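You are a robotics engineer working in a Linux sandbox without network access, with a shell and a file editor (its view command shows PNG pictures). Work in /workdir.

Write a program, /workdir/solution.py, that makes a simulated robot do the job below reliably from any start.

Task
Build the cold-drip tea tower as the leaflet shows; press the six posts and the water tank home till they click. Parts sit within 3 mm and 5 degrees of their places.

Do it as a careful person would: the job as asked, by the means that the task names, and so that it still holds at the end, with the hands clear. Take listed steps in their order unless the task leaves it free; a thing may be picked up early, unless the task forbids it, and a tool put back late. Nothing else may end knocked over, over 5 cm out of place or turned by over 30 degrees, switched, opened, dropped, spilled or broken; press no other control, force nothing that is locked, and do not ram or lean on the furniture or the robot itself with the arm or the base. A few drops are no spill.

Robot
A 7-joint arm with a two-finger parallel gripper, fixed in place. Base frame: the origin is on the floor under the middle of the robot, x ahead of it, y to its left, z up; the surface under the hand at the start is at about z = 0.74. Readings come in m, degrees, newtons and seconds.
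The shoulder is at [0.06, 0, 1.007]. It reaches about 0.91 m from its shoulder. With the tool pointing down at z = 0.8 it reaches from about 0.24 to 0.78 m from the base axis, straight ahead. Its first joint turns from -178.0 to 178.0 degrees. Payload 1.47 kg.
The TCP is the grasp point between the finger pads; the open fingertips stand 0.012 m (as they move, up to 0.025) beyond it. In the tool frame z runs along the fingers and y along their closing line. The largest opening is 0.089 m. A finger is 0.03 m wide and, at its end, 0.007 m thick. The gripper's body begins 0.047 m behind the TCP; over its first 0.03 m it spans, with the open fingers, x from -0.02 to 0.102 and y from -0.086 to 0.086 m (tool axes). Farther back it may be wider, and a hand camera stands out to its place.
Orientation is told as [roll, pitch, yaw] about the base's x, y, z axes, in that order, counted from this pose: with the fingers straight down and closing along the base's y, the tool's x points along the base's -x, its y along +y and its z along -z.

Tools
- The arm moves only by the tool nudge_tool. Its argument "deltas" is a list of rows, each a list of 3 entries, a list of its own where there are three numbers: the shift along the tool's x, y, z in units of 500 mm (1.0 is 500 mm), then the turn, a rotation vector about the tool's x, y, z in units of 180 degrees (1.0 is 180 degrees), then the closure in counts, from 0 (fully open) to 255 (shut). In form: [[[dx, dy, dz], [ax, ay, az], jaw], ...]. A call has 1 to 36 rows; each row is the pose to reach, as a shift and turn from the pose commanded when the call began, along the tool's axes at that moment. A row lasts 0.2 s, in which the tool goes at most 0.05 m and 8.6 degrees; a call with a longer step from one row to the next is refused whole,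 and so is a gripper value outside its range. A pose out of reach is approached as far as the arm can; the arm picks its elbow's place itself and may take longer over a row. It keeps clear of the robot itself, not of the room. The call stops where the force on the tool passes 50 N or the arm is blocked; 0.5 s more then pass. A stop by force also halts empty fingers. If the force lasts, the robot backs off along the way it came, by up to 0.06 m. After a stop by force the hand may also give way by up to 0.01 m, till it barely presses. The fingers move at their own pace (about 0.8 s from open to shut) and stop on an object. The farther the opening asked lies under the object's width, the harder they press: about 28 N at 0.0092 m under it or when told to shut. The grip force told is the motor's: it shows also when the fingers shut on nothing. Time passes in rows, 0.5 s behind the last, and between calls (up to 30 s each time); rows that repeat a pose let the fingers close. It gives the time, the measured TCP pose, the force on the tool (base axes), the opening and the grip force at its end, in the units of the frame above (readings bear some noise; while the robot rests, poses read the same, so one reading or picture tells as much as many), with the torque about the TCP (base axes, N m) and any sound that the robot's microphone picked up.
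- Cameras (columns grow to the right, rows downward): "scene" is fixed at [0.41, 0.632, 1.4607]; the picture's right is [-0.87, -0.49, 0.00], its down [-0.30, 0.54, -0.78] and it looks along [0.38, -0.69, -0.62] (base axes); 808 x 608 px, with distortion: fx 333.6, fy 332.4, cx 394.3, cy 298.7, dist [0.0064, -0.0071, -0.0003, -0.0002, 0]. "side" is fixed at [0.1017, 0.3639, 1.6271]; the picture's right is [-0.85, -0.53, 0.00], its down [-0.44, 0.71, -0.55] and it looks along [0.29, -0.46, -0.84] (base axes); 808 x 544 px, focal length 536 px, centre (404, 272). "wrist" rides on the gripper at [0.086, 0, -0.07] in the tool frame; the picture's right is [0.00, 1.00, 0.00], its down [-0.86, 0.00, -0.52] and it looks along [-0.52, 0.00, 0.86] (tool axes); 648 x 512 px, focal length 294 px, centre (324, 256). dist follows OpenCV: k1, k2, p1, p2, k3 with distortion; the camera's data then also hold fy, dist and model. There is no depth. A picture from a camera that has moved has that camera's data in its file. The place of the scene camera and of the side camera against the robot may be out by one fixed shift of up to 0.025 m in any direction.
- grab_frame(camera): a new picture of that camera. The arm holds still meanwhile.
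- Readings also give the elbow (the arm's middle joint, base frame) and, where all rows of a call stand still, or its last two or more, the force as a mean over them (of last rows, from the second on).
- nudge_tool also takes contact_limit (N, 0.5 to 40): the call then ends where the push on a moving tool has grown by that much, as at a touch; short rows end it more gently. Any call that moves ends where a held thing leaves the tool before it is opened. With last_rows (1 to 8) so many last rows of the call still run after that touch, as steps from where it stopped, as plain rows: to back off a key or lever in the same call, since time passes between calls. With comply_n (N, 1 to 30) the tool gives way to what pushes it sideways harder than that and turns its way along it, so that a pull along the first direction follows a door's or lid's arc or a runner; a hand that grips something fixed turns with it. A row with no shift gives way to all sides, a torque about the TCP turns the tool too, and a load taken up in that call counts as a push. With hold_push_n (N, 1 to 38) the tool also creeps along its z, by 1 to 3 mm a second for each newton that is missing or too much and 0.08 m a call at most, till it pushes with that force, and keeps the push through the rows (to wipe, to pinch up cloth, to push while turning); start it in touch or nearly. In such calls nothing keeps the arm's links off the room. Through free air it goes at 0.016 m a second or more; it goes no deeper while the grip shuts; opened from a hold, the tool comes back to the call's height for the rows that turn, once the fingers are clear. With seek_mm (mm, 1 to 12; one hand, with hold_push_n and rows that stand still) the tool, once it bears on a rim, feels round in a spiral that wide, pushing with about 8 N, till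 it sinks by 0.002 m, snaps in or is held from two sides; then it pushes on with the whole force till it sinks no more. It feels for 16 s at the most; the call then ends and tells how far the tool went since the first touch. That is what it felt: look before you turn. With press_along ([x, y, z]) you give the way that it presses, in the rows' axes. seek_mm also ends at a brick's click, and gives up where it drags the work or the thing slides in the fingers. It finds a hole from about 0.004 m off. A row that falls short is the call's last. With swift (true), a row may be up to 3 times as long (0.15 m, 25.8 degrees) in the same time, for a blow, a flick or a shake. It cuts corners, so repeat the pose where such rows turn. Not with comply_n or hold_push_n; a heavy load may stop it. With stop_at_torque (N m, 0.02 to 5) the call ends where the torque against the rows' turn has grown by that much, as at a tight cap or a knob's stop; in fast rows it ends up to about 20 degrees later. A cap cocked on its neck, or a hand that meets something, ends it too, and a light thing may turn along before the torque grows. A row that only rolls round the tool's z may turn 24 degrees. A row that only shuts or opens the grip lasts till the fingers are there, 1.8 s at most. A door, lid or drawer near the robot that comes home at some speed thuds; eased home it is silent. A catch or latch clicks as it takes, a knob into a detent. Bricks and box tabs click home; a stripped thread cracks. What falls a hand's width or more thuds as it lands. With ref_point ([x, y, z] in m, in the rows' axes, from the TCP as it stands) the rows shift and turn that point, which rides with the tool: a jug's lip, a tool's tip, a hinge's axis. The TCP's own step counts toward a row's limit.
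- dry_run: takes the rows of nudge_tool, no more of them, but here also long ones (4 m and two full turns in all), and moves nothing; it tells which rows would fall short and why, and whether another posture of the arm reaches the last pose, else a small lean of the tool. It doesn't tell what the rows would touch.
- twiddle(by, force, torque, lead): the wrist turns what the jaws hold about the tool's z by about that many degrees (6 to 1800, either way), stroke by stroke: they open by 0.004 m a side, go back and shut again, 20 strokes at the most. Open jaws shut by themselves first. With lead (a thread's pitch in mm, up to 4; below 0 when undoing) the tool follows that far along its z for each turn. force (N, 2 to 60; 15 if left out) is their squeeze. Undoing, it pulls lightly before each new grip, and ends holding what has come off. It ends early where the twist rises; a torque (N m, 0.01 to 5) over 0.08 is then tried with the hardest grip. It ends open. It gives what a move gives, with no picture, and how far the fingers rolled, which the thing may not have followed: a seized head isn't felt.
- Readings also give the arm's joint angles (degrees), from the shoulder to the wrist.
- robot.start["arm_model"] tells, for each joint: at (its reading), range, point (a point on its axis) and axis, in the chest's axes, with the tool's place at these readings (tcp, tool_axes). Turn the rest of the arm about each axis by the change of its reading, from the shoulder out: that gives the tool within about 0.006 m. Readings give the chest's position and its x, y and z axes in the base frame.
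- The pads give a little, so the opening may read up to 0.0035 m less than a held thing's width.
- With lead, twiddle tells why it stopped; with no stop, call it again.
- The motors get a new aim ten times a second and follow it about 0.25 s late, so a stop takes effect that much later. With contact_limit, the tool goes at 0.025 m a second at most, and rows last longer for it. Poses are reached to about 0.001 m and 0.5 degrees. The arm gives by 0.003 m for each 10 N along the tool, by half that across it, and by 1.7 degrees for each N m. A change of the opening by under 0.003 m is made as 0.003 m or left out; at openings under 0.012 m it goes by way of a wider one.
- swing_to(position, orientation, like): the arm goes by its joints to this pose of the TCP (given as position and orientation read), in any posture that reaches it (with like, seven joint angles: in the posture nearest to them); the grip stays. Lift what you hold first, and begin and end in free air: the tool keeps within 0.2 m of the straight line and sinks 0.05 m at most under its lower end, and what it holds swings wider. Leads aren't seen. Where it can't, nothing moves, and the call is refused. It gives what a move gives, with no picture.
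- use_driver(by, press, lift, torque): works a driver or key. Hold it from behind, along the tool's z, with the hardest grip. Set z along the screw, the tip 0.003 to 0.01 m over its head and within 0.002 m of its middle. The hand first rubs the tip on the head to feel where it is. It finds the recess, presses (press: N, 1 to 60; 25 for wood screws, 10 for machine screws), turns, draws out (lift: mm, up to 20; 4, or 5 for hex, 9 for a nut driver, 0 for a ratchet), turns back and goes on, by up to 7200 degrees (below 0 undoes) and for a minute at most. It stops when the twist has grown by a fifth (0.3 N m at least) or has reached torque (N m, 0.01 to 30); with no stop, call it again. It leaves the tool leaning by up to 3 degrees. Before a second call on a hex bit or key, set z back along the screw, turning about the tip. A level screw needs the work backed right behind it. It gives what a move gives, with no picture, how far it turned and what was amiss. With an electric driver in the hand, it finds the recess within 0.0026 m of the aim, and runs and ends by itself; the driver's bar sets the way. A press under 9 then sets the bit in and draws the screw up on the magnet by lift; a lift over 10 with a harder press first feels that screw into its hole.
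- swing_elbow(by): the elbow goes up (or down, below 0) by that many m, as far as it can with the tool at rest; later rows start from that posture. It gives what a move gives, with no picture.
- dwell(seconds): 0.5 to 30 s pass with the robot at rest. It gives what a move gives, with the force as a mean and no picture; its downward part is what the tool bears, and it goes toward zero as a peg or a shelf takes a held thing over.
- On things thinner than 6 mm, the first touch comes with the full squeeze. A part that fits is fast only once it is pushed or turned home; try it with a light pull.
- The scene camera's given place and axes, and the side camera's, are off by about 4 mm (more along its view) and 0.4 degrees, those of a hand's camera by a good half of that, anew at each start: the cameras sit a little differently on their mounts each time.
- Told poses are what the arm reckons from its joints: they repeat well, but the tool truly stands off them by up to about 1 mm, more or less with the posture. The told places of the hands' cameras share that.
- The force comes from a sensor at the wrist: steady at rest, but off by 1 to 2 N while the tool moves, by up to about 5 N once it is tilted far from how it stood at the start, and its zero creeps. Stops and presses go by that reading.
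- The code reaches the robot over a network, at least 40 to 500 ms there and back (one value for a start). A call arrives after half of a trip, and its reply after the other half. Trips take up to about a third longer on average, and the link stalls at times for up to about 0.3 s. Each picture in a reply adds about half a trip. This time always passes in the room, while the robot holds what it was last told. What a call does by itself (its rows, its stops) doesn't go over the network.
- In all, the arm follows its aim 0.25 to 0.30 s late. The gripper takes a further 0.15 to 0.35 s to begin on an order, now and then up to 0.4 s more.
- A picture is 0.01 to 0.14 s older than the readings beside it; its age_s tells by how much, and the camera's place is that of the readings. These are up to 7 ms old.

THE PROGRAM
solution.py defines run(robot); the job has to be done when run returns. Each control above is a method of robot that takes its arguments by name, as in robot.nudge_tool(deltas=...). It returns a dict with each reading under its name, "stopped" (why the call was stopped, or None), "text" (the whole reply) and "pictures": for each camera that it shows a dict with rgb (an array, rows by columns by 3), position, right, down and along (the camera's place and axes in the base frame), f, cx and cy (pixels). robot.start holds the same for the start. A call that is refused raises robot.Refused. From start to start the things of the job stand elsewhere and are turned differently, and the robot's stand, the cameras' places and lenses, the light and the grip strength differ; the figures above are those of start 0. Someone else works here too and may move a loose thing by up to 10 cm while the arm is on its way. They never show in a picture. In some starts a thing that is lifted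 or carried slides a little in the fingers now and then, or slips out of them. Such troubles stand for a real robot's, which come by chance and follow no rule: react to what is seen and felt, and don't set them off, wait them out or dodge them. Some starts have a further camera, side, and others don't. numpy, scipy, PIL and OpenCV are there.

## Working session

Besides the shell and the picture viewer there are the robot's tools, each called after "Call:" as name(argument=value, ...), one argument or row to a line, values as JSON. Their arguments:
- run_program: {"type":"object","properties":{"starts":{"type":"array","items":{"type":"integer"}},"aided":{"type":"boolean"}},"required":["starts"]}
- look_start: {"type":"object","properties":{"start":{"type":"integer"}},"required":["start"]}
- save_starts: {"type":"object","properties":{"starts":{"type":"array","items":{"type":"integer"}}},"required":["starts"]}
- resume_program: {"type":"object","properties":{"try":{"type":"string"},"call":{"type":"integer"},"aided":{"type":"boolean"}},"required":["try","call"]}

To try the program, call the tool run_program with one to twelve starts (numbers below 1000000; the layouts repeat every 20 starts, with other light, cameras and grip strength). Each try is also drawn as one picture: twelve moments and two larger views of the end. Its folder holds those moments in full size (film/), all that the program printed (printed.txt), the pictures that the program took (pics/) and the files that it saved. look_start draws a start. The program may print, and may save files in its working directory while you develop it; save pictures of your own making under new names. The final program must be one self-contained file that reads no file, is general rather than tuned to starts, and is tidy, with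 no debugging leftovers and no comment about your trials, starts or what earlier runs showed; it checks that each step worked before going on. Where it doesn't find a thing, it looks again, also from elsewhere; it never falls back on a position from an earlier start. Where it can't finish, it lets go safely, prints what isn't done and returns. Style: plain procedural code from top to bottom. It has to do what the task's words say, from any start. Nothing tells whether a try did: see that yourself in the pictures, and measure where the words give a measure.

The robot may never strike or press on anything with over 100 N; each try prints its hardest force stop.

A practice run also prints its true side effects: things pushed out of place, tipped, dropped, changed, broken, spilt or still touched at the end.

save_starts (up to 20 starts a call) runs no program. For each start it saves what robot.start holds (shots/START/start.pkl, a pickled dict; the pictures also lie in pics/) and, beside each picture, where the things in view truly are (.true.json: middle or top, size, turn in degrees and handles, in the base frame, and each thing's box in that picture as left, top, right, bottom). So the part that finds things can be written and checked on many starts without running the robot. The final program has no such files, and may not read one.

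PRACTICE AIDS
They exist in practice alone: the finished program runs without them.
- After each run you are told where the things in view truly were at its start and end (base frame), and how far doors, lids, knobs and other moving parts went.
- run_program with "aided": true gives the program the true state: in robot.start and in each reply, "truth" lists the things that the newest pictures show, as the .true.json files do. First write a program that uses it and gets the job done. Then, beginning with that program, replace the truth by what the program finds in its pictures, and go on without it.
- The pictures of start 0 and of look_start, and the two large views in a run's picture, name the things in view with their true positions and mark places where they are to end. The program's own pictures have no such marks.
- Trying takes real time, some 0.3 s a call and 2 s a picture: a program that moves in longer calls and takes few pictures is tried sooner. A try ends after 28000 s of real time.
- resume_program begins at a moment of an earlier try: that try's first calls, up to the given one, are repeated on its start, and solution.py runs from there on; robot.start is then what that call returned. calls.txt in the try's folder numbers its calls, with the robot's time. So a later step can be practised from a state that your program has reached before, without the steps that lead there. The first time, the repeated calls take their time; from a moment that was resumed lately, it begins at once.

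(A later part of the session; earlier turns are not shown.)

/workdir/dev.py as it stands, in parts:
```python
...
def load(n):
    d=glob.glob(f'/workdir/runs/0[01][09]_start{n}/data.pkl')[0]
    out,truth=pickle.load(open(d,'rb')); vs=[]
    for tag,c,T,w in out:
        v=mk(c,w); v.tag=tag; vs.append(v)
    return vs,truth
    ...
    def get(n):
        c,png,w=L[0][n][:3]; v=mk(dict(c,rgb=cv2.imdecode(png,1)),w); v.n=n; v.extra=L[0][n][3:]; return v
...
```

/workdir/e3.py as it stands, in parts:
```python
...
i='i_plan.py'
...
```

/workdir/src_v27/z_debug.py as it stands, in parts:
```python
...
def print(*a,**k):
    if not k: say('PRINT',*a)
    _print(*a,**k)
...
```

Call:
run_program(
  starts=[629,2017,2019,2001,2002,2003],
  aided=false,
)

```text
start 629: the program ran to its end; ended at 1429 s after 922 calls; force stops 0; side effects: none; picture: runs/034_start629/film.png
truly, at the start (base frame, m): tower foot middle [0.554, -0.142, 0.751], turned -24.0 degrees; small carafe middle [0.335, -0.008, 0.779], turned -44.0 degrees; large oak shelf middle [0.591, 0.224, 0.747], turned 14.0 degrees; amber brewing glass middle [0.43, -0.582, 0.775], turned 59.0 degrees; steel infuser middle [0.665, -0.601, 0.763], turned -179.0 degrees; drip dish middle [0.411, -0.447, 0.748], turned -34.0 degrees; small oak shelf middle [0.332, -0.269, 0.747], turned -75.0 degrees; drip nozzle middle [0.491, -0.433, 0.761], turned 167.0 degrees; tank lid middle [0.393, -0.093, 0.753], turned 176.0 degrees; thick post middle [0.363, 0.214, 0.808], turned -70.0 degrees; thick post middle [0.381, 0.165, 0.808], turned -70.0 degrees; thick post middle [0.399, 0.116, 0.808], turned -70.0 degrees; thin post middle [0.31, 0.195, 0.8], turned -70.0 degrees; thin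 post middle [0.328, 0.146, 0.8], turned -70.0 degrees; thin post middle [0.346, 0.097, 0.8], turned -70.0 degrees; water tank middle [0.391, -0.445, 0.786], turned -133.0 degrees
truly, at the end (base frame, m): tower foot middle [0.554, -0.142, 0.751], turned -24.0 degrees; small carafe middle [0.554, -0.142, 0.794], turned -113.0 degrees; large oak shelf middle [0.561, -0.125, 0.868], turned -24.0 degrees; amber brewing glass middle [0.553, -0.141, 0.888], turned 79.0 degrees; steel infuser middle [0.553, -0.141, 0.911], turned -84.0 degrees; drip dish middle [0.553, -0.141, 0.936], turned -29.0 degrees; small oak shelf middle [0.558, -0.13, 0.965], turned -24.0 degrees; drip nozzle middle [0.55, -0.137, 0.972], turned -144.0 degrees; tank lid middle [0.553, -0.141, 1.058], turned 152.0 degrees; thick post middle [0.582, -0.08, 0.812], turned -109.0 degrees; thick post middle [0.594, -0.197, 0.812], turned -154.0 degrees; thick post middle [0.486, -0.148, 0.812], turned -169.0 degrees; thin post middle [0.508, -0.146, 0.917], turned 26.0 degrees; thin post middle [0.581, -0.178, 0.917], turned -154.0 degrees; thin post middle [0.572, -0.099, 0.917], turned 41.0 degrees; water tank middle [0.553, -0.142, 1.016], turned 105.0 degrees
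The tower is built.

start 2017: the program ran to its end; ended at 1433 s after 892 calls; force stops 0; side effects: none; picture: runs/034_start2017/film.png
truly, at the start (base frame, m): tower foot middle [0.461, 0.28, 0.751], turned 134.0 degrees; small carafe middle [0.29, 0.667, 0.779], turned -176.0 degrees; large oak shelf middle [0.437, 0.601, 0.747], turned 32.0 degrees; amber brewing glass middle [0.612, 0.545, 0.775], turned -158.0 degrees; steel infuser middle [0.746, 0.064, 0.763], turned -13.0 degrees; drip dish middle [0.65, 0.029, 0.748], turned -91.0 degrees; small oak shelf middle [0.647, 0.223, 0.747], turned -49.0 degrees; drip nozzle middle [0.537, 0.44, 0.761], turned 100.0 degrees; tank lid middle [0.542, 0.101, 0.753], turned 72.0 degrees; thick post middle [0.299, 0.521, 0.808], turned -44.0 degrees; thick post middle [0.337, 0.485, 0.808], turned -44.0 degrees; thick post middle [0.374, 0.449, 0.808], turned -44.0 degrees; thin post middle [0.26, 0.48, 0.8], turned -44.0 degrees; thin post middle [0.298, 0.445, 0.8], turned -44.0 degrees; thin post middle [0.336, 0.409, 0.8], turned -44.0 degrees; water tank middle [0.714, 0.152, 0.77], turned 39.0 degrees
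truly, at the end (base frame, m): tower foot middle [0.461, 0.281, 0.751], turned 134.0 degrees; small carafe middle [0.462, 0.281, 0.794], turned -180.0 degrees; large oak shelf middle [0.457, 0.297, 0.868], turned 14.0 degrees; amber brewing glass middle [0.461, 0.279, 0.888], turned -115.0 degrees; steel infuser middle [0.461, 0.279, 0.911], turned 60.0 degrees; drip dish middle [0.461, 0.28, 0.936], turned -77.0 degrees; small oak shelf middle [0.458, 0.291, 0.965], turned 14.0 degrees; drip nozzle middle [0.464, 0.283, 0.972], turned 135.0 degrees; tank lid middle [0.461, 0.28, 1.058], turned 73.0 degrees; thick post middle [0.445, 0.347, 0.812], turned -75.0 degrees; thick post middle [0.526, 0.262, 0.812], turned -91.0 degrees; thick post middle [0.412, 0.233, 0.812], turned -135.0 degrees; thin post middle [0.428, 0.248, 0.917], turned 45.0 degrees; thin post middle [0.505, 0.267, 0.917], turned -120.0 degrees; thin post middle [0.45, 0.325, 0.917], turned -60.0 degrees; water tank middle [0.46, 0.279, 1.016], turned 144.0 degrees
Trying again: the fingers did not close on the lid.
The tower is built.

start 2019: the program ran to its end; ended at 1346 s after 864 calls; force stops 0; side effects: none; picture: runs/034_start2019/film.png
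truly, at the start (base frame, m): tower foot middle [0.465, 0.421, 0.751], turned -49.0 degrees; small carafe middle [0.285, 0.275, 0.779], turned -150.0 degrees; large oak shelf middle [0.355, 0.684, 0.747], turned 34.0 degrees; amber brewing glass middle [0.607, 0.338, 0.775], turned -66.0 degrees; steel infuser middle [0.632, -0.102, 0.763], turned -171.0 degrees; drip dish middle [0.544, 0.125, 0.748], turned 136.0 degrees; small oak shelf middle [0.402, 0.184, 0.747], turned -118.0 degrees; drip nozzle middle [0.545, 0.25, 0.761], turned -57.0 degrees; tank lid middle [0.48, 0.024, 0.753], turned -168.0 degrees; thick post middle [0.144, 0.496, 0.808], turned -59.0 degrees; thick post middle [0.171, 0.452, 0.808], turned -59.0 degrees; thick post middle [0.198, 0.408, 0.808], turned -59.0 degrees; thin post middle [0.096, 0.467, 0.8], turned -59.0 degrees; thin post middle [0.123, 0.423, 0.8], turned -59.0 degrees; thin post middle [0.15, 0.378, 0.8], turned -59.0 degrees; water tank middle [0.592, -0.005, 0.769], turned -136.0 degrees
truly, at the end (base frame, m): tower foot middle [0.465, 0.421, 0.751], turned -49.0 degrees; small carafe middle [0.465, 0.422, 0.794], turned -124.0 degrees; large oak shelf middle [0.449, 0.427, 0.868], turned 71.0 degrees; amber brewing glass middle [0.466, 0.422, 0.888], turned -40.0 degrees; steel infuser middle [0.465, 0.421, 0.911], turned -100.0 degrees; drip dish middle [0.464, 0.421, 0.936], turned -169.0 degrees; small oak shelf middle [0.467, 0.41, 0.965], turned -169.0 degrees; drip nozzle middle [0.461, 0.418, 0.972], turned -52.0 degrees; tank lid middle [0.465, 0.422, 1.058], turned -81.0 degrees; thick post middle [0.401, 0.443, 0.812], turned -47.0 degrees; thick post middle [0.479, 0.354, 0.812], turned -153.0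 degrees; thick post middle [0.516, 0.466, 0.812], turned -47.0 degrees; thin post middle [0.474, 0.376, 0.917], turned 133.0 degrees; thin post middle [0.422, 0.436, 0.917], turned -17.0 degrees; thin post middle [0.5, 0.452, 0.917], turned 42.0 degrees; water tank middle [0.465, 0.422, 1.016], turned 156.0 degrees
The tower is built.

start 2001: the program ran to its end; ended at 1705 s after 951 calls; force stops 0; side effects: none; picture: runs/034_start2001/film.png
truly, at the start (base frame, m): tower foot middle [0.38, 0.249, 0.751], turned 49.0 degrees; small carafe middle [0.282, 0.365, 0.779], turned 160.0 degrees; large oak shelf middle [0.406, 0.536, 0.747], turned 112.0 degrees; amber brewing glass middle [0.618, 0.407, 0.775], turned 47.0 degrees; steel infuser middle [0.693, -0.012, 0.763], turned -101.0 degrees; drip dish middle [0.583, -0.024, 0.748], turned -51.0 degrees; small oak shelf middle [0.582, 0.17, 0.747], turned -125.0 degrees; drip nozzle middle [0.537, 0.385, 0.761], turned 21.0 degrees; tank lid middle [0.487, 0.091, 0.753], turned 1.0 degrees; thick post middle [0.126, 0.541, 0.808], turned -43.0 degrees; thick post middle [0.164, 0.505, 0.808], turned -43.0 degrees; thick post middle [0.202, 0.47, 0.808], turned -43.0 degrees; thin post middle [0.087, 0.5, 0.8], turned -43.0 degrees; thin post middle [0.125, 0.465, 0.8], turned -43.0 degrees; thin post middle [0.163, 0.429, 0.8], turned -43.0 degrees; water tank middle [0.769, 0.069, 0.769], turned -171.0 degrees
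truly, at the end (base frame, m): tower foot middle [0.38, 0.249, 0.751], turned 49.0 degrees; small carafe middle [0.38, 0.248, 0.794], turned 134.0 degrees; large oak shelf middle [0.367, 0.26, 0.868], turned 49.0 degrees; amber brewing glass middle [0.38, 0.248, 0.888], turned 111.0 degrees; steel infuser middle [0.381, 0.249, 0.911], turned -68.0 degrees; drip dish middle [0.38, 0.248, 0.936], turned -32.0 degrees; small oak shelf middle [0.391, 0.252, 0.965], turned -71.0 degrees; drip nozzle middle [0.384, 0.244, 0.972], turned 50.0 degrees; tank lid middle [0.38, 0.247, 1.058], turned 20.0 degrees; thick post middle [0.445, 0.271, 0.812], turned -138.0 degrees; thick post middle [0.367, 0.182, 0.812], turned -3.0 degrees; thick post middle [0.329, 0.293, 0.812], turned -48.0 degrees; thin post middle [0.371, 0.203, 0.917], turned 127.0 degrees; thin post middle [0.346, 0.279, 0.917], turned -39.0 degrees; thin post middle [0.424, 0.263, 0.917], turned -159.0 degrees; water tank middle [0.38, 0.248, 1.016], turned 82.0 degrees
Trying again: the thick post slipped out of the fingers.
Trying again: the thick post slipped out of the fingers.
Trying again: the thin post slipped out of the fingers.
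The tower is built.

start 2002: the program ran to its end; ended at 1698 s after 1042 calls; force stops 0; side effects: none; picture: runs/034_start2002/film.png
truly, at the start (base frame, m): tower foot middle [0.472, -0.045, 0.751], turned 8.0 degrees; small carafe middle [0.287, 0.271, 0.779], turned 88.0 degrees; large oak shelf middle [0.555, 0.258, 0.747], turned -161.0 degrees; amber brewing glass middle [0.739, -0.332, 0.775], turned 64.0 degrees; steel infuser middle [0.482, -0.475, 0.763], turned -135.0 degrees; drip dish middle [0.376, -0.361, 0.748], turned 89.0 degrees; small oak shelf middle [0.441, -0.248, 0.747], turned 167.0 degrees; drip nozzle middle [0.662, -0.335, 0.761], turned 14.0 degrees; tank lid middle [0.302, -0.251, 0.753], turned -165.0 degrees; thick post middle [0.405, 0.302, 0.808], turned -90.0 degrees; thick post middle [0.405, 0.25, 0.808], turned -90.0 degrees; thick post middle [0.405, 0.198, 0.808], turned -90.0 degrees; thin post middle [0.349, 0.302, 0.8], turned -90.0 degrees; thin post middle [0.349, 0.25, 0.8], turned -90.0 degrees; thin post middle [0.349, 0.198, 0.8], turned -90.0 degrees; water tank middle [0.482, -0.276, 0.768], turned 64.0 degrees
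truly, at the end (base frame, m): tower foot middle [0.472, -0.045, 0.751], turned 8.0 degrees; small carafe middle [0.472, -0.045, 0.794], turned -24.0 degrees; large oak shelf middle [0.458, -0.055, 0.868], turned 128.0 degrees; amber brewing glass middle [0.473, -0.045, 0.888], turned 165.0 degrees; steel infuser middle [0.473, -0.045, 0.911], turned -97.0 degrees; drip dish middle [0.472, -0.044, 0.936], turned 126.0 degrees; small oak shelf middle [0.484, -0.049, 0.965], turned -112.0 degrees; drip nozzle middle [0.473, -0.051, 0.972], turned 10.0 degrees; tank lid middle [0.473, -0.045, 1.058], turned -97.0 degrees; thick post middle [0.535, -0.071, 0.812], turned -123.0 degrees; thick post middle [0.418, -0.087, 0.812], turned -157.0 degrees; thick post middle [0.462, 0.022, 0.812], turned -97.0 degrees; thin post middle [0.465, 0.001, 0.917], turned -82.0 degrees; thin post middle [0.515, -0.062, 0.917], turned -142.0 degrees; thin post middle [0.436, -0.073, 0.917], turned 37.0 degrees; water tank middle [0.472, -0.045, 1.016], turned 63.0 degrees
Trying again: the small shelf slipped out of the fingers.
The tower is built.

start 2003: the program ran to its end; ended at 1608 s after 886 calls; force stops 0; side effects: none; picture: runs/034_start2003/film.png
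truly, at the start (base frame, m): tower foot middle [0.612, 0.033, 0.751], turned 95.0 degrees; small carafe middle [0.454, 0.168, 0.779], turned -86.0 degrees; large oak shelf middle [0.641, 0.371, 0.747], turned -141.0 degrees; amber brewing glass middle [0.695, -0.392, 0.775], turned -21.0 degrees; steel infuser middle [0.547, -0.281, 0.763], turned -90.0 degrees; drip dish middle [0.377, -0.299, 0.748], turned 80.0 degrees; small oak shelf middle [0.501, -0.141, 0.747], turned -9.0 degrees; drip nozzle middle [0.482, -0.367, 0.761], turned -27.0 degrees; tank lid middle [0.434, 0.014, 0.753], turned -153.0 degrees; thick post middle [0.446, 0.437, 0.808], turned -83.0 degrees; thick post middle [0.453, 0.386, 0.808], turned -83.0 degrees; thick post middle [0.459, 0.334, 0.808], turned -83.0 degrees; thin post middle [0.39, 0.43, 0.8], turned -83.0 degrees; thin post middle [0.397, 0.378, 0.8], turned -83.0 degrees; thin post middle [0.404, 0.327, 0.8], turned -83.0 degrees; water tank middle [0.506, -0.238, 0.77], turned -58.0 degrees
truly, at the end (base frame, m): tower foot middle [0.613, 0.033, 0.751], turned 95.0 degrees; small carafe middle [0.613, 0.033, 0.794], turned -114.0 degrees; large oak shelf middle [0.623, 0.019, 0.868], turned -145.0 degrees; amber brewing glass middle [0.613, 0.033, 0.888], turned 61.0 degrees; steel infuser middle [0.613, 0.034, 0.911], turned -69.0 degrees; drip dish middle [0.613, 0.034, 0.936], turned 100.0 degrees; small oak shelf middle [0.617, 0.044, 0.965], turned -25.0 degrees; drip nozzle middle [0.617, 0.034, 0.972], turned 94.0 degrees; tank lid middle [0.612, 0.033, 1.058], turned -117.0 degrees; thick post middle [0.652, -0.022, 0.812], turned -149.0 degrees; thick post middle [0.641, 0.095, 0.812], turned -106.0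 degrees; thick post middle [0.545, 0.027, 0.812], turned -92.0 degrees; thin post middle [0.567, 0.029, 0.917], turned -167.0 degrees; thin post middle [0.639, -0.004, 0.917], turned 178.0 degrees; thin post middle [0.632, 0.075, 0.917], turned -92.0 degrees; water tank middle [0.611, 0.034, 1.016], turned 34.0 degrees
The tower is built.
```

```bash
cd /workdir; ls runs/034_start629 runs/034_start629/film; python - <<'E'
import cv2,glob,numpy as np
ims=[]
for d in sorted(glob.glob('runs/034_start*')):
    im=cv2.imread(d+'/film.png'); print(d,im.shape)
    h=im.shape[0]; ims.append(im[int(h*.55):])
ims=[cv2.resize(i,(1000,int(1000*i.shape[0]/i.shape[1]))) for i in ims]
h=min(i.shape[0] for i in ims); ims=[i[:h] for i in ims]
cv2.imwrite('v/m.png',np.vstack([np.hstack(ims[i:i+2]) for i in (0,2,4)]))
E
```

```text
runs/034_start629:
calls.txt
film
film.png
pics
printed.txt
solution.py

runs/034_start629/film:
00_0s.png
01_34s.png
02_57s.png
03_102s.png
04_251s.png
05_377s.png
06_468s.png
07_645s.png
08_882s.png
09_1150s.png
10_1276s.png
11_1429s.png
runs/034_start2001 (1000, 1280, 3)
runs/034_start2002 (1000, 1280, 3)
runs/034_start2003 (1000, 1280, 3)
runs/034_start2017 (1000, 1280, 3)
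runs/034_start2019 (1000, 1280, 3)
runs/034_start629 (1000, 1280, 3)
```

View /workdir/v/m.png

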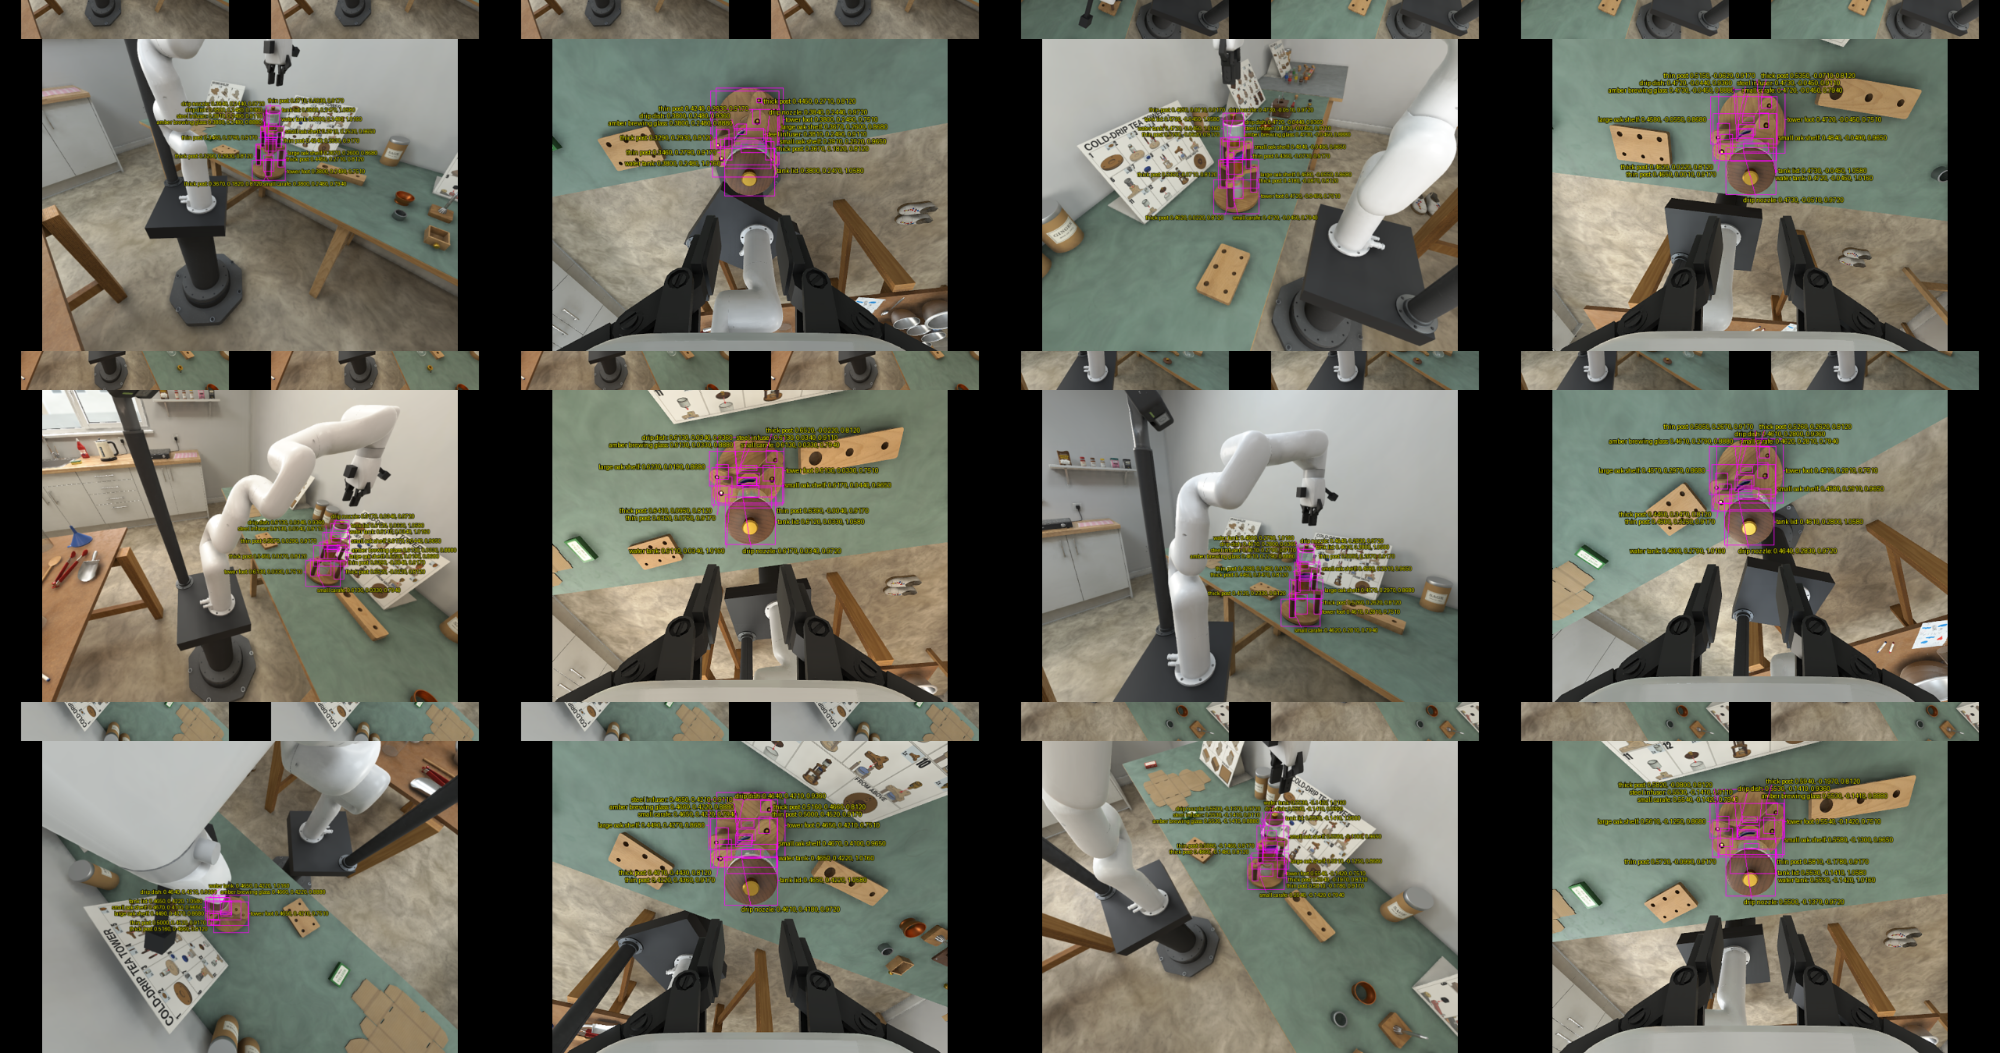

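Call:
run_program(
  starts=[2004,2005,2006,2007,2008,2010],
  aided=false,
)

```text
start 2004: the program ran to its end; ended at 1412 s after 877 calls; force stops 0; side effects: none; picture: runs/035_start2004/film.png
truly, at the start (base frame, m): tower foot middle [0.477, 0.331, 0.751], turned -51.0 degrees; small carafe middle [0.287, 0.297, 0.779], turned 111.0 degrees; large oak shelf middle [0.33, 0.508, 0.747], turned 133.0 degrees; amber brewing glass middle [0.698, 0.27, 0.775], turned 85.0 degrees; steel infuser middle [0.833, 0.051, 0.763], turned -70.0 degrees; drip dish middle [0.406, 0.059, 0.748], turned -109.0 degrees; small oak shelf middle [0.533, -0.026, 0.747], turned 125.0 degrees; drip nozzle middle [0.737, 0.141, 0.753], turned 146.0 degrees; tank lid middle [0.382, 0.19, 0.753], turned 79.0 degrees; thick post middle [0.198, 0.473, 0.808], turned -63.0 degrees; thick post middle [0.221, 0.427, 0.808], turned -63.0 degrees; thick post middle [0.245, 0.381, 0.808], turned -63.0 degrees; thin post middle [0.148, 0.448, 0.8], turned -63.0 degrees; thin post middle [0.172, 0.401, 0.8], turned -63.0 degrees; thin post middle [0.195, 0.355, 0.8], turned -63.0 degrees; water tank middle [0.568, 0.08, 0.768], turned 26.0 degrees
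truly, at the end (base frame, m): tower foot middle [0.477, 0.331, 0.751], turned -51.0 degrees; small carafe middle [0.477, 0.332, 0.794], turned 75.0 degrees; large oak shelf middle [0.461, 0.338, 0.868], turned 69.0 degrees; amber brewing glass middle [0.478, 0.331, 0.888], turned 124.0 degrees; steel infuser middle [0.478, 0.332, 0.911], turned -75.0 degrees; drip dish middle [0.477, 0.331, 0.936], turned -115.0 degrees; small oak shelf middle [0.479, 0.32, 0.965], turned -171.0 degrees; drip nozzle middle [0.482, 0.33, 0.972], turned 68.0 degrees; tank lid middle [0.477, 0.332, 1.058], turned 103.0 degrees; thick post middle [0.488, 0.264, 0.812], turned -163.0 degrees; thick post middle [0.413, 0.355, 0.812], turned -61.0 degrees; thick post middle [0.53, 0.374, 0.812], turned -84.0 degrees; thin post middle [0.485, 0.286, 0.917], turned 141.0 degrees; thin post middle [0.513, 0.361, 0.917], turned -149.0 degrees; thin post middle [0.434, 0.348, 0.917], turned 22.0 degrees; water tank middle [0.477, 0.332, 1.016], turned 27.0 degrees
The tower is built.

start 2005: the program ran to its end; ended at 1394 s after 897 calls; force stops 0; side effects: none; picture: runs/035_start2005/film.png
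truly, at the start (base frame, m): tower foot middle [0.5, 0.046, 0.751], turned 131.0 degrees; small carafe middle [0.343, 0.461, 0.779], turned -177.0 degrees; large oak shelf middle [0.565, 0.266, 0.747], turned -5.0 degrees; amber brewing glass middle [0.671, -0.129, 0.767], turned 126.0 degrees; steel infuser middle [0.345, -0.393, 0.763], turned -70.0 degrees; drip dish middle [0.446, -0.393, 0.748], turned 10.0 degrees; small oak shelf middle [0.436, -0.205, 0.747], turned -82.0 degrees; drip nozzle middle [0.675, -0.254, 0.761], turned 54.0 degrees; tank lid middle [0.303, -0.144, 0.753], turned -80.0 degrees; thick post middle [0.425, 0.343, 0.808], turned -84.0 degrees; thick post middle [0.43, 0.291, 0.808], turned -84.0 degrees; thick post middle [0.435, 0.24, 0.808], turned -84.0 degrees; thin post middle [0.369, 0.337, 0.8], turned -84.0 degrees; thin post middle [0.374, 0.286, 0.8], turned -84.0 degrees; thin post middle [0.38, 0.234, 0.8], turned -84.0 degrees; water tank middle [0.348, -0.254, 0.769], turned 133.0 degrees
truly, at the end (base frame, m): tower foot middle [0.5, 0.047, 0.751], turned 131.0 degrees; small carafe middle [0.499, 0.047, 0.794], turned 164.0 degrees; large oak shelf middle [0.496, 0.064, 0.868], turned 11.0 degrees; amber brewing glass middle [0.5, 0.048, 0.888], turned -124.0 degrees; steel infuser middle [0.5, 0.048, 0.911], turned -16.0 degrees; drip dish middle [0.499, 0.048, 0.936], turned 65.0 degrees; small oak shelf middle [0.511, 0.043, 0.965], turned -110.0 degrees; drip nozzle middle [0.504, 0.05, 0.972], turned 129.0 degrees; tank lid middle [0.499, 0.047, 1.058], turned -9.0 degrees; thick post middle [0.448, 0.002, 0.812], turned -133.0 degrees; thick post middle [0.564, 0.024, 0.812], turned -134.0 degrees;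 thick post middle [0.487, 0.113, 0.812], turned -103.0 degrees; thin post middle [0.491, 0.092, 0.917], turned -73.0 degrees; thin post middle [0.464, 0.017, 0.917], turned 92.0 degrees; thin post middle [0.543, 0.032, 0.917], turned 82.0 degrees; water tank middle [0.5, 0.046, 1.016], turned 121.0 degrees
Trying again: the thin post slipped out of the fingers.
The tower is built.

start 2006: the program ran to its end; ended at 1367 s after 868 calls; force stops 0; side effects: none; picture: runs/035_start2006/film.png
truly, at the start (base frame, m): tower foot middle [0.417, 0.422, 0.751], turned -53.0 degrees; small carafe middle [0.234, 0.328, 0.779], turned -58.0 degrees; large oak shelf middle [0.321, 0.663, 0.747], turned -127.0 degrees; amber brewing glass middle [0.423, 0.219, 0.775], turned 102.0 degrees; steel infuser middle [0.875, 0.228, 0.763], turned 44.0 degrees; drip dish middle [0.537, 0.086, 0.748], turned 105.0 degrees; small oak shelf middle [0.678, 0.07, 0.747], turned 135.0 degrees; drip nozzle middle [0.774, 0.348, 0.761], turned 39.0 degrees; tank lid middle [0.56, 0.252, 0.753], turned -123.0 degrees; thick post middle [0.119, 0.556, 0.808], turned -32.0 degrees; thick post middle [0.163, 0.529, 0.808], turned -32.0 degrees; thick post middle [0.207, 0.502, 0.808], turned -32.0 degrees; thin post middle [0.089, 0.509, 0.8], turned -32.0 degrees; thin post middle [0.134, 0.481, 0.8], turned -32.0 degrees; thin post middle [0.178, 0.454, 0.8], turned -32.0 degrees; water tank middle [0.629, 0.166, 0.769], turned 110.0 degrees
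truly, at the end (base frame, m): tower foot middle [0.417, 0.423, 0.751], turned -53.0 degrees; small carafe middle [0.418, 0.423, 0.794], turned -95.0 degrees; large oak shelf middle [0.431, 0.432, 0.868], turned -53.0 degrees; amber brewing glass middle [0.418, 0.421, 0.888], turned 95.0 degrees; steel infuser middle [0.417, 0.422, 0.911], turned 142.0 degrees; drip dish middle [0.417, 0.422, 0.936], turned 127.0 degrees; small oak shelf middle [0.418, 0.41, 0.965], turned -173.0 degrees; drip nozzle middle [0.422, 0.418, 0.972], turned 66.0 degrees; tank lid middle [0.416, 0.421, 1.058], turned -130.0 degrees; thick post middle [0.355, 0.449, 0.812], turned -39.0 degrees; thick post middle [0.426, 0.355, 0.812], turned 6.0 degrees; thick post middle [0.471, 0.464, 0.812], turned -39.0 degrees; thin post middle [0.423, 0.376, 0.917], turned 156.0 degrees; thin post middle [0.375, 0.439, 0.917], turned -25.0 degrees; thin post middle [0.454, 0.45, 0.917], turned -129.0 degrees; water tank middle [0.417, 0.421, 1.016], turned -69.0 degrees
The tower is built.

start 2007: the program ran to its end; ended at 1159 s after 821 calls; force stops 0; side effects: none; picture: runs/035_start2007/film.png
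truly, at the start (base frame, m): tower foot middle [0.525, -0.044, 0.751], turned -136.0 degrees; small carafe middle [0.346, 0.024, 0.779], turned 141.0 degrees; large oak shelf middle [0.552, 0.248, 0.747], turned 133.0 degrees; amber brewing glass middle [0.497, -0.391, 0.775], turned -81.0 degrees; steel infuser middle [0.414, -0.493, 0.763], turned 177.0 degrees; drip dish middle [0.354, -0.398, 0.748], turned -91.0 degrees; small oak shelf middle [0.446, -0.236, 0.747], turned -90.0 degrees; drip nozzle middle [0.662, -0.441, 0.761], turned -99.0 degrees; tank lid middle [0.267, -0.091, 0.753], turned -111.0 degrees; thick post middle [0.388, 0.284, 0.808], turned -107.0 degrees; thick post middle [0.373, 0.235, 0.808], turned -107.0 degrees; thick post middle [0.358, 0.185, 0.808], turned -107.0 degrees; thin post middle [0.335, 0.301, 0.8], turned -107.0 degrees; thin post middle [0.32, 0.251, 0.8], turned -107.0 degrees; thin post middle [0.304, 0.201, 0.8], turned -107.0 degrees; water tank middle [0.345, -0.294, 0.769], turned 83.0 degrees
truly, at the end (base frame, m): tower foot middle [0.525, -0.044, 0.751], turned -137.0 degrees; small carafe middle [0.526, -0.044, 0.794], turned 95.0 degrees; large oak shelf middle [0.508, -0.048, 0.868], turned 104.0 degrees; amber brewing glass middle [0.526, -0.044, 0.888], turned -51.0 degrees; steel infuser middle [0.527, -0.043, 0.911], turned -139.0 degrees; drip dish middle [0.526, -0.043, 0.936], turned -47.0 degrees; small oak shelf middle [0.529, -0.033, 0.965], turned -16.0 degrees; drip nozzle middle [0.524, -0.05, 0.972], turned -16.0 degrees; tank lid middle [0.525, -0.044, 1.058], turned -172.0 degrees; thick post middle [0.459, -0.06, 0.812], turned -168.0 degrees; thick post middle [0.572, -0.094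, 0.812], turned -148.0 degrees; thick post middle [0.544, 0.021, 0.812], turned -89.0 degrees; thin post middle [0.481, -0.054, 0.917], turned 12.0 degrees; thin post middle [0.557, -0.077, 0.917], turned 162.0 degrees; thin post middle [0.538, 0.0, 0.917], turned -123.0 degrees; water tank middle [0.525, -0.044, 1.016], turned 94.0 degrees
The tower is built.

start 2008: the program ran to its end; ended at 1304 s after 851 calls; force stops 0; side effects: none; picture: runs/035_start2008/film.png
truly, at the start (base frame, m): tower foot middle [0.515, 0.422, 0.751], turned -144.0 degrees; small carafe middle [0.038, 0.463, 0.779], turned -5.0 degrees; large oak shelf middle [0.26, 0.649, 0.747], turned 113.0 degrees; amber brewing glass middle [0.788, 0.055, 0.775], turned -134.0 degrees; steel infuser middle [0.46, 0.089, 0.763], turned -94.0 degrees; drip dish middle [0.711, 0.083, 0.748], turned -30.0 degrees; small oak shelf middle [0.565, 0.179, 0.747], turned 90.0 degrees; drip nozzle middle [0.741, 0.318, 0.761], turned 145.0 degrees; tank lid middle [0.32, 0.327, 0.753], turned 42.0 degrees; thick post middle [0.152, 0.57, 0.808], turned -44.0 degrees; thick post middle [0.189, 0.534, 0.808], turned -44.0 degrees; thick post middle [0.226, 0.498, 0.808], turned -44.0 degrees; thin post middle [0.113, 0.53, 0.8], turned -44.0 degrees; thin post middle [0.15, 0.494, 0.8], turned -44.0 degrees; thin post middle [0.187, 0.458, 0.8], turned -44.0 degrees; water tank middle [0.55, 0.113, 0.769], turned -136.0 degrees
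truly, at the end (base frame, m): tower foot middle [0.516, 0.422, 0.751], turned -144.0 degrees; small carafe middle [0.516, 0.423, 0.794], turned -47.0 degrees; large oak shelf middle [0.498, 0.42, 0.868], turned 96.0 degrees; amber brewing glass middle [0.515, 0.422, 0.888], turned -128.0 degrees; steel infuser middle [0.515, 0.423, 0.911], turned -87.0 degrees; drip dish middle [0.515, 0.422, 0.936], turned -24.0 degrees; small oak shelf middle [0.504, 0.421, 0.965], turned 96.0 degrees; drip nozzle middle [0.512, 0.427, 0.972], turned -142.0 degrees; tank lid middle [0.516, 0.423, 1.058], turned 123.0 degrees; thick post middle [0.543, 0.484, 0.812], turned -38.0 degrees; thick post middle [0.556, 0.367, 0.812], turned -129.0 degrees; thick post middle [0.448, 0.414, 0.812], turned -53.0 degrees; thin post middle [0.47, 0.417, 0.917], turned 7.0 degrees; thin post middle [0.543, 0.385, 0.917], turned -173.0 degrees; thin post middle [0.534, 0.464, 0.917], turned 82.0 degrees; water tank middle [0.516, 0.422, 1.016], turned -80.0 degrees
The tower is built.

start 2010: the program ran to its end; ended at 1534 s after 1010 calls; force stops 0; side effects: none; picture: runs/035_start2010/film.png
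truly, at the start (base frame, m): tower foot middle [0.403, 0.441, 0.751], turned 68.0 degrees; small carafe middle [0.174, 0.38, 0.779], turned -25.0 degrees; large oak shelf middle [0.247, 0.638, 0.747], turned -58.0 degrees; amber brewing glass middle [0.74, 0.342, 0.765], turned -55.0 degrees; steel infuser middle [0.577, 0.014, 0.763], turned -53.0 degrees; drip dish middle [0.378, 0.155, 0.748], turned -67.0 degrees; small oak shelf middle [0.517, 0.189, 0.747], turned -40.0 degrees; drip nozzle middle [0.823, 0.363, 0.753], turned 109.0 degrees; tank lid middle [0.246, 0.28, 0.753], turned -174.0 degrees; thick post middle [0.098, 0.558, 0.808], turned -51.0 degrees; thick post middle [0.13, 0.517, 0.808], turned -51.0 degrees; thick post middle [0.163, 0.477, 0.808], turned -51.0 degrees; thin post middle [0.054, 0.523, 0.8], turned -51.0 degrees; thin post middle [0.087, 0.483, 0.8], turned -51.0 degrees; thin post middle [0.119, 0.442, 0.8], turned -51.0 degrees; water tank middle [0.524, 0.194, 0.784], turned -4.0 degrees
truly, at the end (base frame, m): tower foot middle [0.403, 0.441, 0.751], turned 68.0 degrees; small carafe middle [0.402, 0.441, 0.794], turned -58.0 degrees; large oak shelf middle [0.416, 0.452, 0.868], turned -52.0 degrees; amber brewing glass middle [0.402, 0.441, 0.888], turned -176.0 degrees; steel infuser middle [0.402, 0.441, 0.911], turned -30.0 degrees; drip dish middle [0.402, 0.44, 0.936], turned -74.0 degrees; small oak shelf middle [0.391, 0.445, 0.965], turned 68.0 degrees; drip nozzle middle [0.401, 0.446, 0.972], turned -166.0 degrees; tank lid middle [0.402, 0.441, 1.058], turned 149.0 degrees; thick post middle [0.34, 0.466, 0.812], turned -44.0 degrees; thick post middle [0.412, 0.373, 0.812], turned -136.0 degrees;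 thick post middle [0.456, 0.482, 0.812], turned -73.0 degrees; thin post middle [0.409, 0.396, 0.917], turned 152.0 degrees; thin post middle [0.36, 0.459, 0.917], turned -13.0 degrees; thin post middle [0.439, 0.469, 0.917], turned -132.0 degrees; water tank middle [0.402, 0.44, 1.016], turned -74.0 degrees
Trying again: the carafe is no longer where it was.
The tower is built.
```

```bash
cd /workdir; export OMP_NUM_THREADS=1 OPENBLAS_NUM_THREADS=1; cat u27.py; cat > u65.py <<'E'
import pickle,sys,glob,numpy as np
for d in sorted(glob.glob('runs/02[5-9]_start*')+glob.glob('runs/030_start*')):
    try: LOG=pickle.load(open(d+'/log.pkl','rb'))[0]
    except Exception: continue
    out=[]; foot=None
    for n,l in enumerate(LOG):
        tr=l[5] or []
        if isinstance(tr,dict): tr=tr.get('things',[])
        t={x['name']:x for x in tr}
        foot=t.get('tower foot',foot)
        z=t.get('drip nozzle')
        if z and foot and z['centre'][2]>.95 and np.hypot(*(np.array(z['centre'])-foot['centre'])[:2])<.02:
            k=[k for k in z if 'turn' in k or 'yaw' in k][0]
            out.append('%s:%.0f'%((l[4][0][:3] if l[4] else '-'),(z[k]-foot[k]+60)%120-60))
    print(d[5:],' '.join(out))
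E
python u65.py; sed -n 70,140p dev.py
```

```text
from dev import *
def axis(t):
    k=NAMES[t['name']]; c=1000*np.array(t['centre'])
    if k in SHELVES:
        e=SHAPES[k].edges[:,0]; off=(e[:,0].min()+e[:,0].max())/2
        return (c-off*heading(t['yaw']+90))[:2]
    if k=='nozzle': return (c-6.05*heading(t['yaw']-90))[:2]
    return c[:2]
order=['carafe','thick post','large shelf','amber glass','infuser','dish','thin post','small shelf','nozzle','tank','lid']
print(' '*14,*['%-11s'%k for k in order]); R=[]
for d in sorted(sum([glob.glob('runs/'+a+'*') for a in sys.argv[1:]],[])):
    try: L=pickle.load(open(d+'/log.pkl','rb'))
    except Exception: continue
    tr=L[0][-1][5]
    if not tr: continue
    tr=[t for t in tr if t['name'] in NAMES]
    g=lambda k:[axis(t) for t in tr if NAMES[t['name']]==k]
    if not g('foot') or not g('lid') or norm(g('lid')[0]-g('foot')[0])>10: continue
    o=np.array([np.mean(g(k),0)-g('foot')[0] if g(k) else (np.nan,np.nan) for k in order]); R.append(o)
    print('%-14s'%d[5:],*['%4.1f %4.1f  '%tuple(x) for x in o],'| max %.1f'%np.nanmax(norm(o)))
R=np.array(R); print('rms'.ljust(14),*['%4.1f       '%x for x in np.sqrt(np.nanmean(norm(R)**2,0))])
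print('>3'.ljust(14),*['%4d       '%x for x in (norm(R)>3).sum(0)],len(R))
025_start149 noz:-2 noz:-5 -:-5 -:-5 -:-5 -:-5 tan:-5 tan:-5 -:-4 -:-4 -:-4 -:-4 -:-4 -:-4 -:-4 -:-4 -:-4 lid:-4 lid:-4 -:-4
027_start1018 
028_start160 noz:-1 noz:0 -:0 -:0 -:0 -:0 tan:0 tan:0 -:0 -:0 -:0 -:0 lid:0 lid:0 -:0
028_start164 noz:-1 noz:-1 -:0 -:0 -:0 -:0 tan:0 tan:0 -:0 -:0 -:0 -:0 lid:0 lid:0 -:0
028_start165 noz:0 noz:0 -:0 -:0 -:0 -:0 tan:0 tan:0 -:0 -:0 -:0 -:0 lid:0 lid:0 -:0
028_start170 noz:2 noz:2 -:2 -:2 -:2 -:2 tan:2 tan:2 -:4 -:4 -:4 -:4 lid:4 lid:4 -:4
028_start173 noz:2 noz:1 -:1 -:1 -:1 -:1 tan:1 tan:1 -:1 -:1 -:1 -:1 lid:1 lid:1 -:1
028_start178 noz:3 noz:6 -:5 -:5 -:5 -:5 tan:5 tan:5 -:4 -:4 -:4 -:4 lid:4 lid:4 -:4
029_start161 noz:1 noz:2 -:2 -:2 -:2 -:2 tan:2 tan:2 -:1 -:1 -:1 -:1 lid:1 lid:1 -:1
029_start162 noz:-1 noz:0 -:-1 -:-1 -:-1 -:-1 tan:-1 tan:-1 -:-1 -:-1 -:-1 -:-1 lid:-1 lid:-1 -:-1
029_start163 noz:1 noz:0 -:0 -:0 -:0 -:0 tan:0 tan:0 -:-2 -:-2 -:-2 -:-2 lid:-2 lid:-2 -:-2
029_start166 
029_start167 noz:0 noz:0 -:1 -:1 -:1 -:1 tan:1 tan:1 -:1 -:1 -:1 -:1 -:1 -:1 -:1 -:1 -:1 lid:1 lid:1 -:0
029_start168 noz:1 noz:1 -:2 -:2 -:2 -:2 tan:2 tan:2 -:2 -:2 -:2 -:2 lid:2 lid:2 -:2
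030_start169 noz:-1 noz:-1 -:0 -:0 -:0 -:0 tan:0 tan:0 -:-3 -:-3 -:-3 -:-3 lid:-3 lid:-3 -:-3
030_start171 noz:-2 noz:-2 -:-1 -:-1 -:-1 -:-1 tan:-1 tan:-1 -:-1 -:-1 -:-1 -:-1 lid:-1 lid:-1 -:-1
030_start172 noz:1 noz:-1 -:-2 -:-2 -:-2 -:-2 tan:-2 tan:-2 -:0 -:0 -:0 -:0 lid:0 lid:0 -:-1
030_start174 noz:-2 noz:1 -:1 -:1 -:1 -:1 tan:1 tan:1 -:1 -:1 -:1 -:1 lid:1 lid:1 -:1
030_start175 noz:-1 noz:-1 -:0 -:0 -:0 -:0 tan:0 tan:0 -:0 -:0 -:0 -:0 -:0 -:0 -:0 -:0 -:0 lid:0 lid:0 -:0
030_start176 noz:1 noz:1 -:0 -:0 -:0 -:0 tan:0 tan:0 -:0 -:0 -:0 -:0 lid:0 lid:0 -:-1
    goals,depth=(goals_of(step),step.depth) if way.rest is None else (way.rest,15)
    tools=goals@inv(S.grip); costs,postures,_=access(tools,S.width,others_than(part),depth+30)
    costs += 5 * sight_cost(pose((depth + 5) * UP) @ tools, goals[0, :3, 3] + (depth + 1) * UP, others_than(part))
    best=(costs+np.abs(postures-S.q).max(1)/200).argmin(); return near_posture(pose((depth+30)*UP)@tools[best],postures[best])
def pic(run,n,w=89.):
    d=glob.glob('/workdir/runs/'+run+'*')[-1]
    c=json.load(open(f'{d}/pics/{n:03d}_wrist.json')); c['rgb']=cv2.imread(f'{d}/pics/{n:03d}_wrist.png')[...,::-1].copy()
    v=mk(c,w); v.n=n; return v
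def pics(run):
    d=glob.glob('/workdir/runs/'+run+'*')[-1]
    return sorted(int(os.path.basename(f).split('_')[0]) for f in glob.glob(d+'/pics/*wrist.png'))
def restore(run):
    """green, mount error, table and foot from the first pictures of a run"""
    f=f'/workdir/v/restore_{run}.pkl'; ns=[n for n in pics(run) if n]
    S.mount_error=np.eye(4); S.table=740.; S.parts=[]; S.held=None
    if not os.path.exists(f):
        vs=[pic(run,n,14) for n in ns[:23]]; learn_green(vs[:17])
        foot=search('foot',vs[:17],[],S.shoulder,REACH)[0]
        near=[v for v in vs[17:] if norm(project(v,middle_of(foot))[0]-v.centre)<120]
        views=near+best_views(vs[:17],middle_of(foot),foot.shape.radius,6)
        for sp in ((6,4,3,2),(2,1.4,1,.7,.7)): fit=refine([foot],views,foot.pose,(8,8,8,.01,.01,5),sp,mount_play=np.repeat([3,.5],3))
        pickle.dump((S.green,S.mount_error,foot.pose),open(f,'wb'))
    S.green,S.mount_error,T=pickle.load(open(f,'rb')); S.table=T[2,3]
    S.parts=[make_part('foot',T)]; S.parts[0].place=np.eye(4); return [pic(run,n,14) for n in ns[:17]]
def build(steps):
    for k in steps:
        st=STEPS[k]; p=make_part(st.kind,S.parts[0].pose@st.place); p.place,p.step=st.place,st; S.parts.append(p)
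def six(T): return np.r_[T[:3,3],turn_of(T)]
def look(o):
    S.green,S.mount_error,S.table=o['green'],o['mount'],o['table']; S.parts=[]
    for k,T,pl in o['others']: S.parts.append(make_part(k,T)); S.parts[-1].place=pl
    vs=[mk(dict(c,rgb=cv2.imdecode(png,1)),w) for c,png,w in o['views']]
    return make_part(o['kind'],o['pose']),vs,list(S.parts)
```

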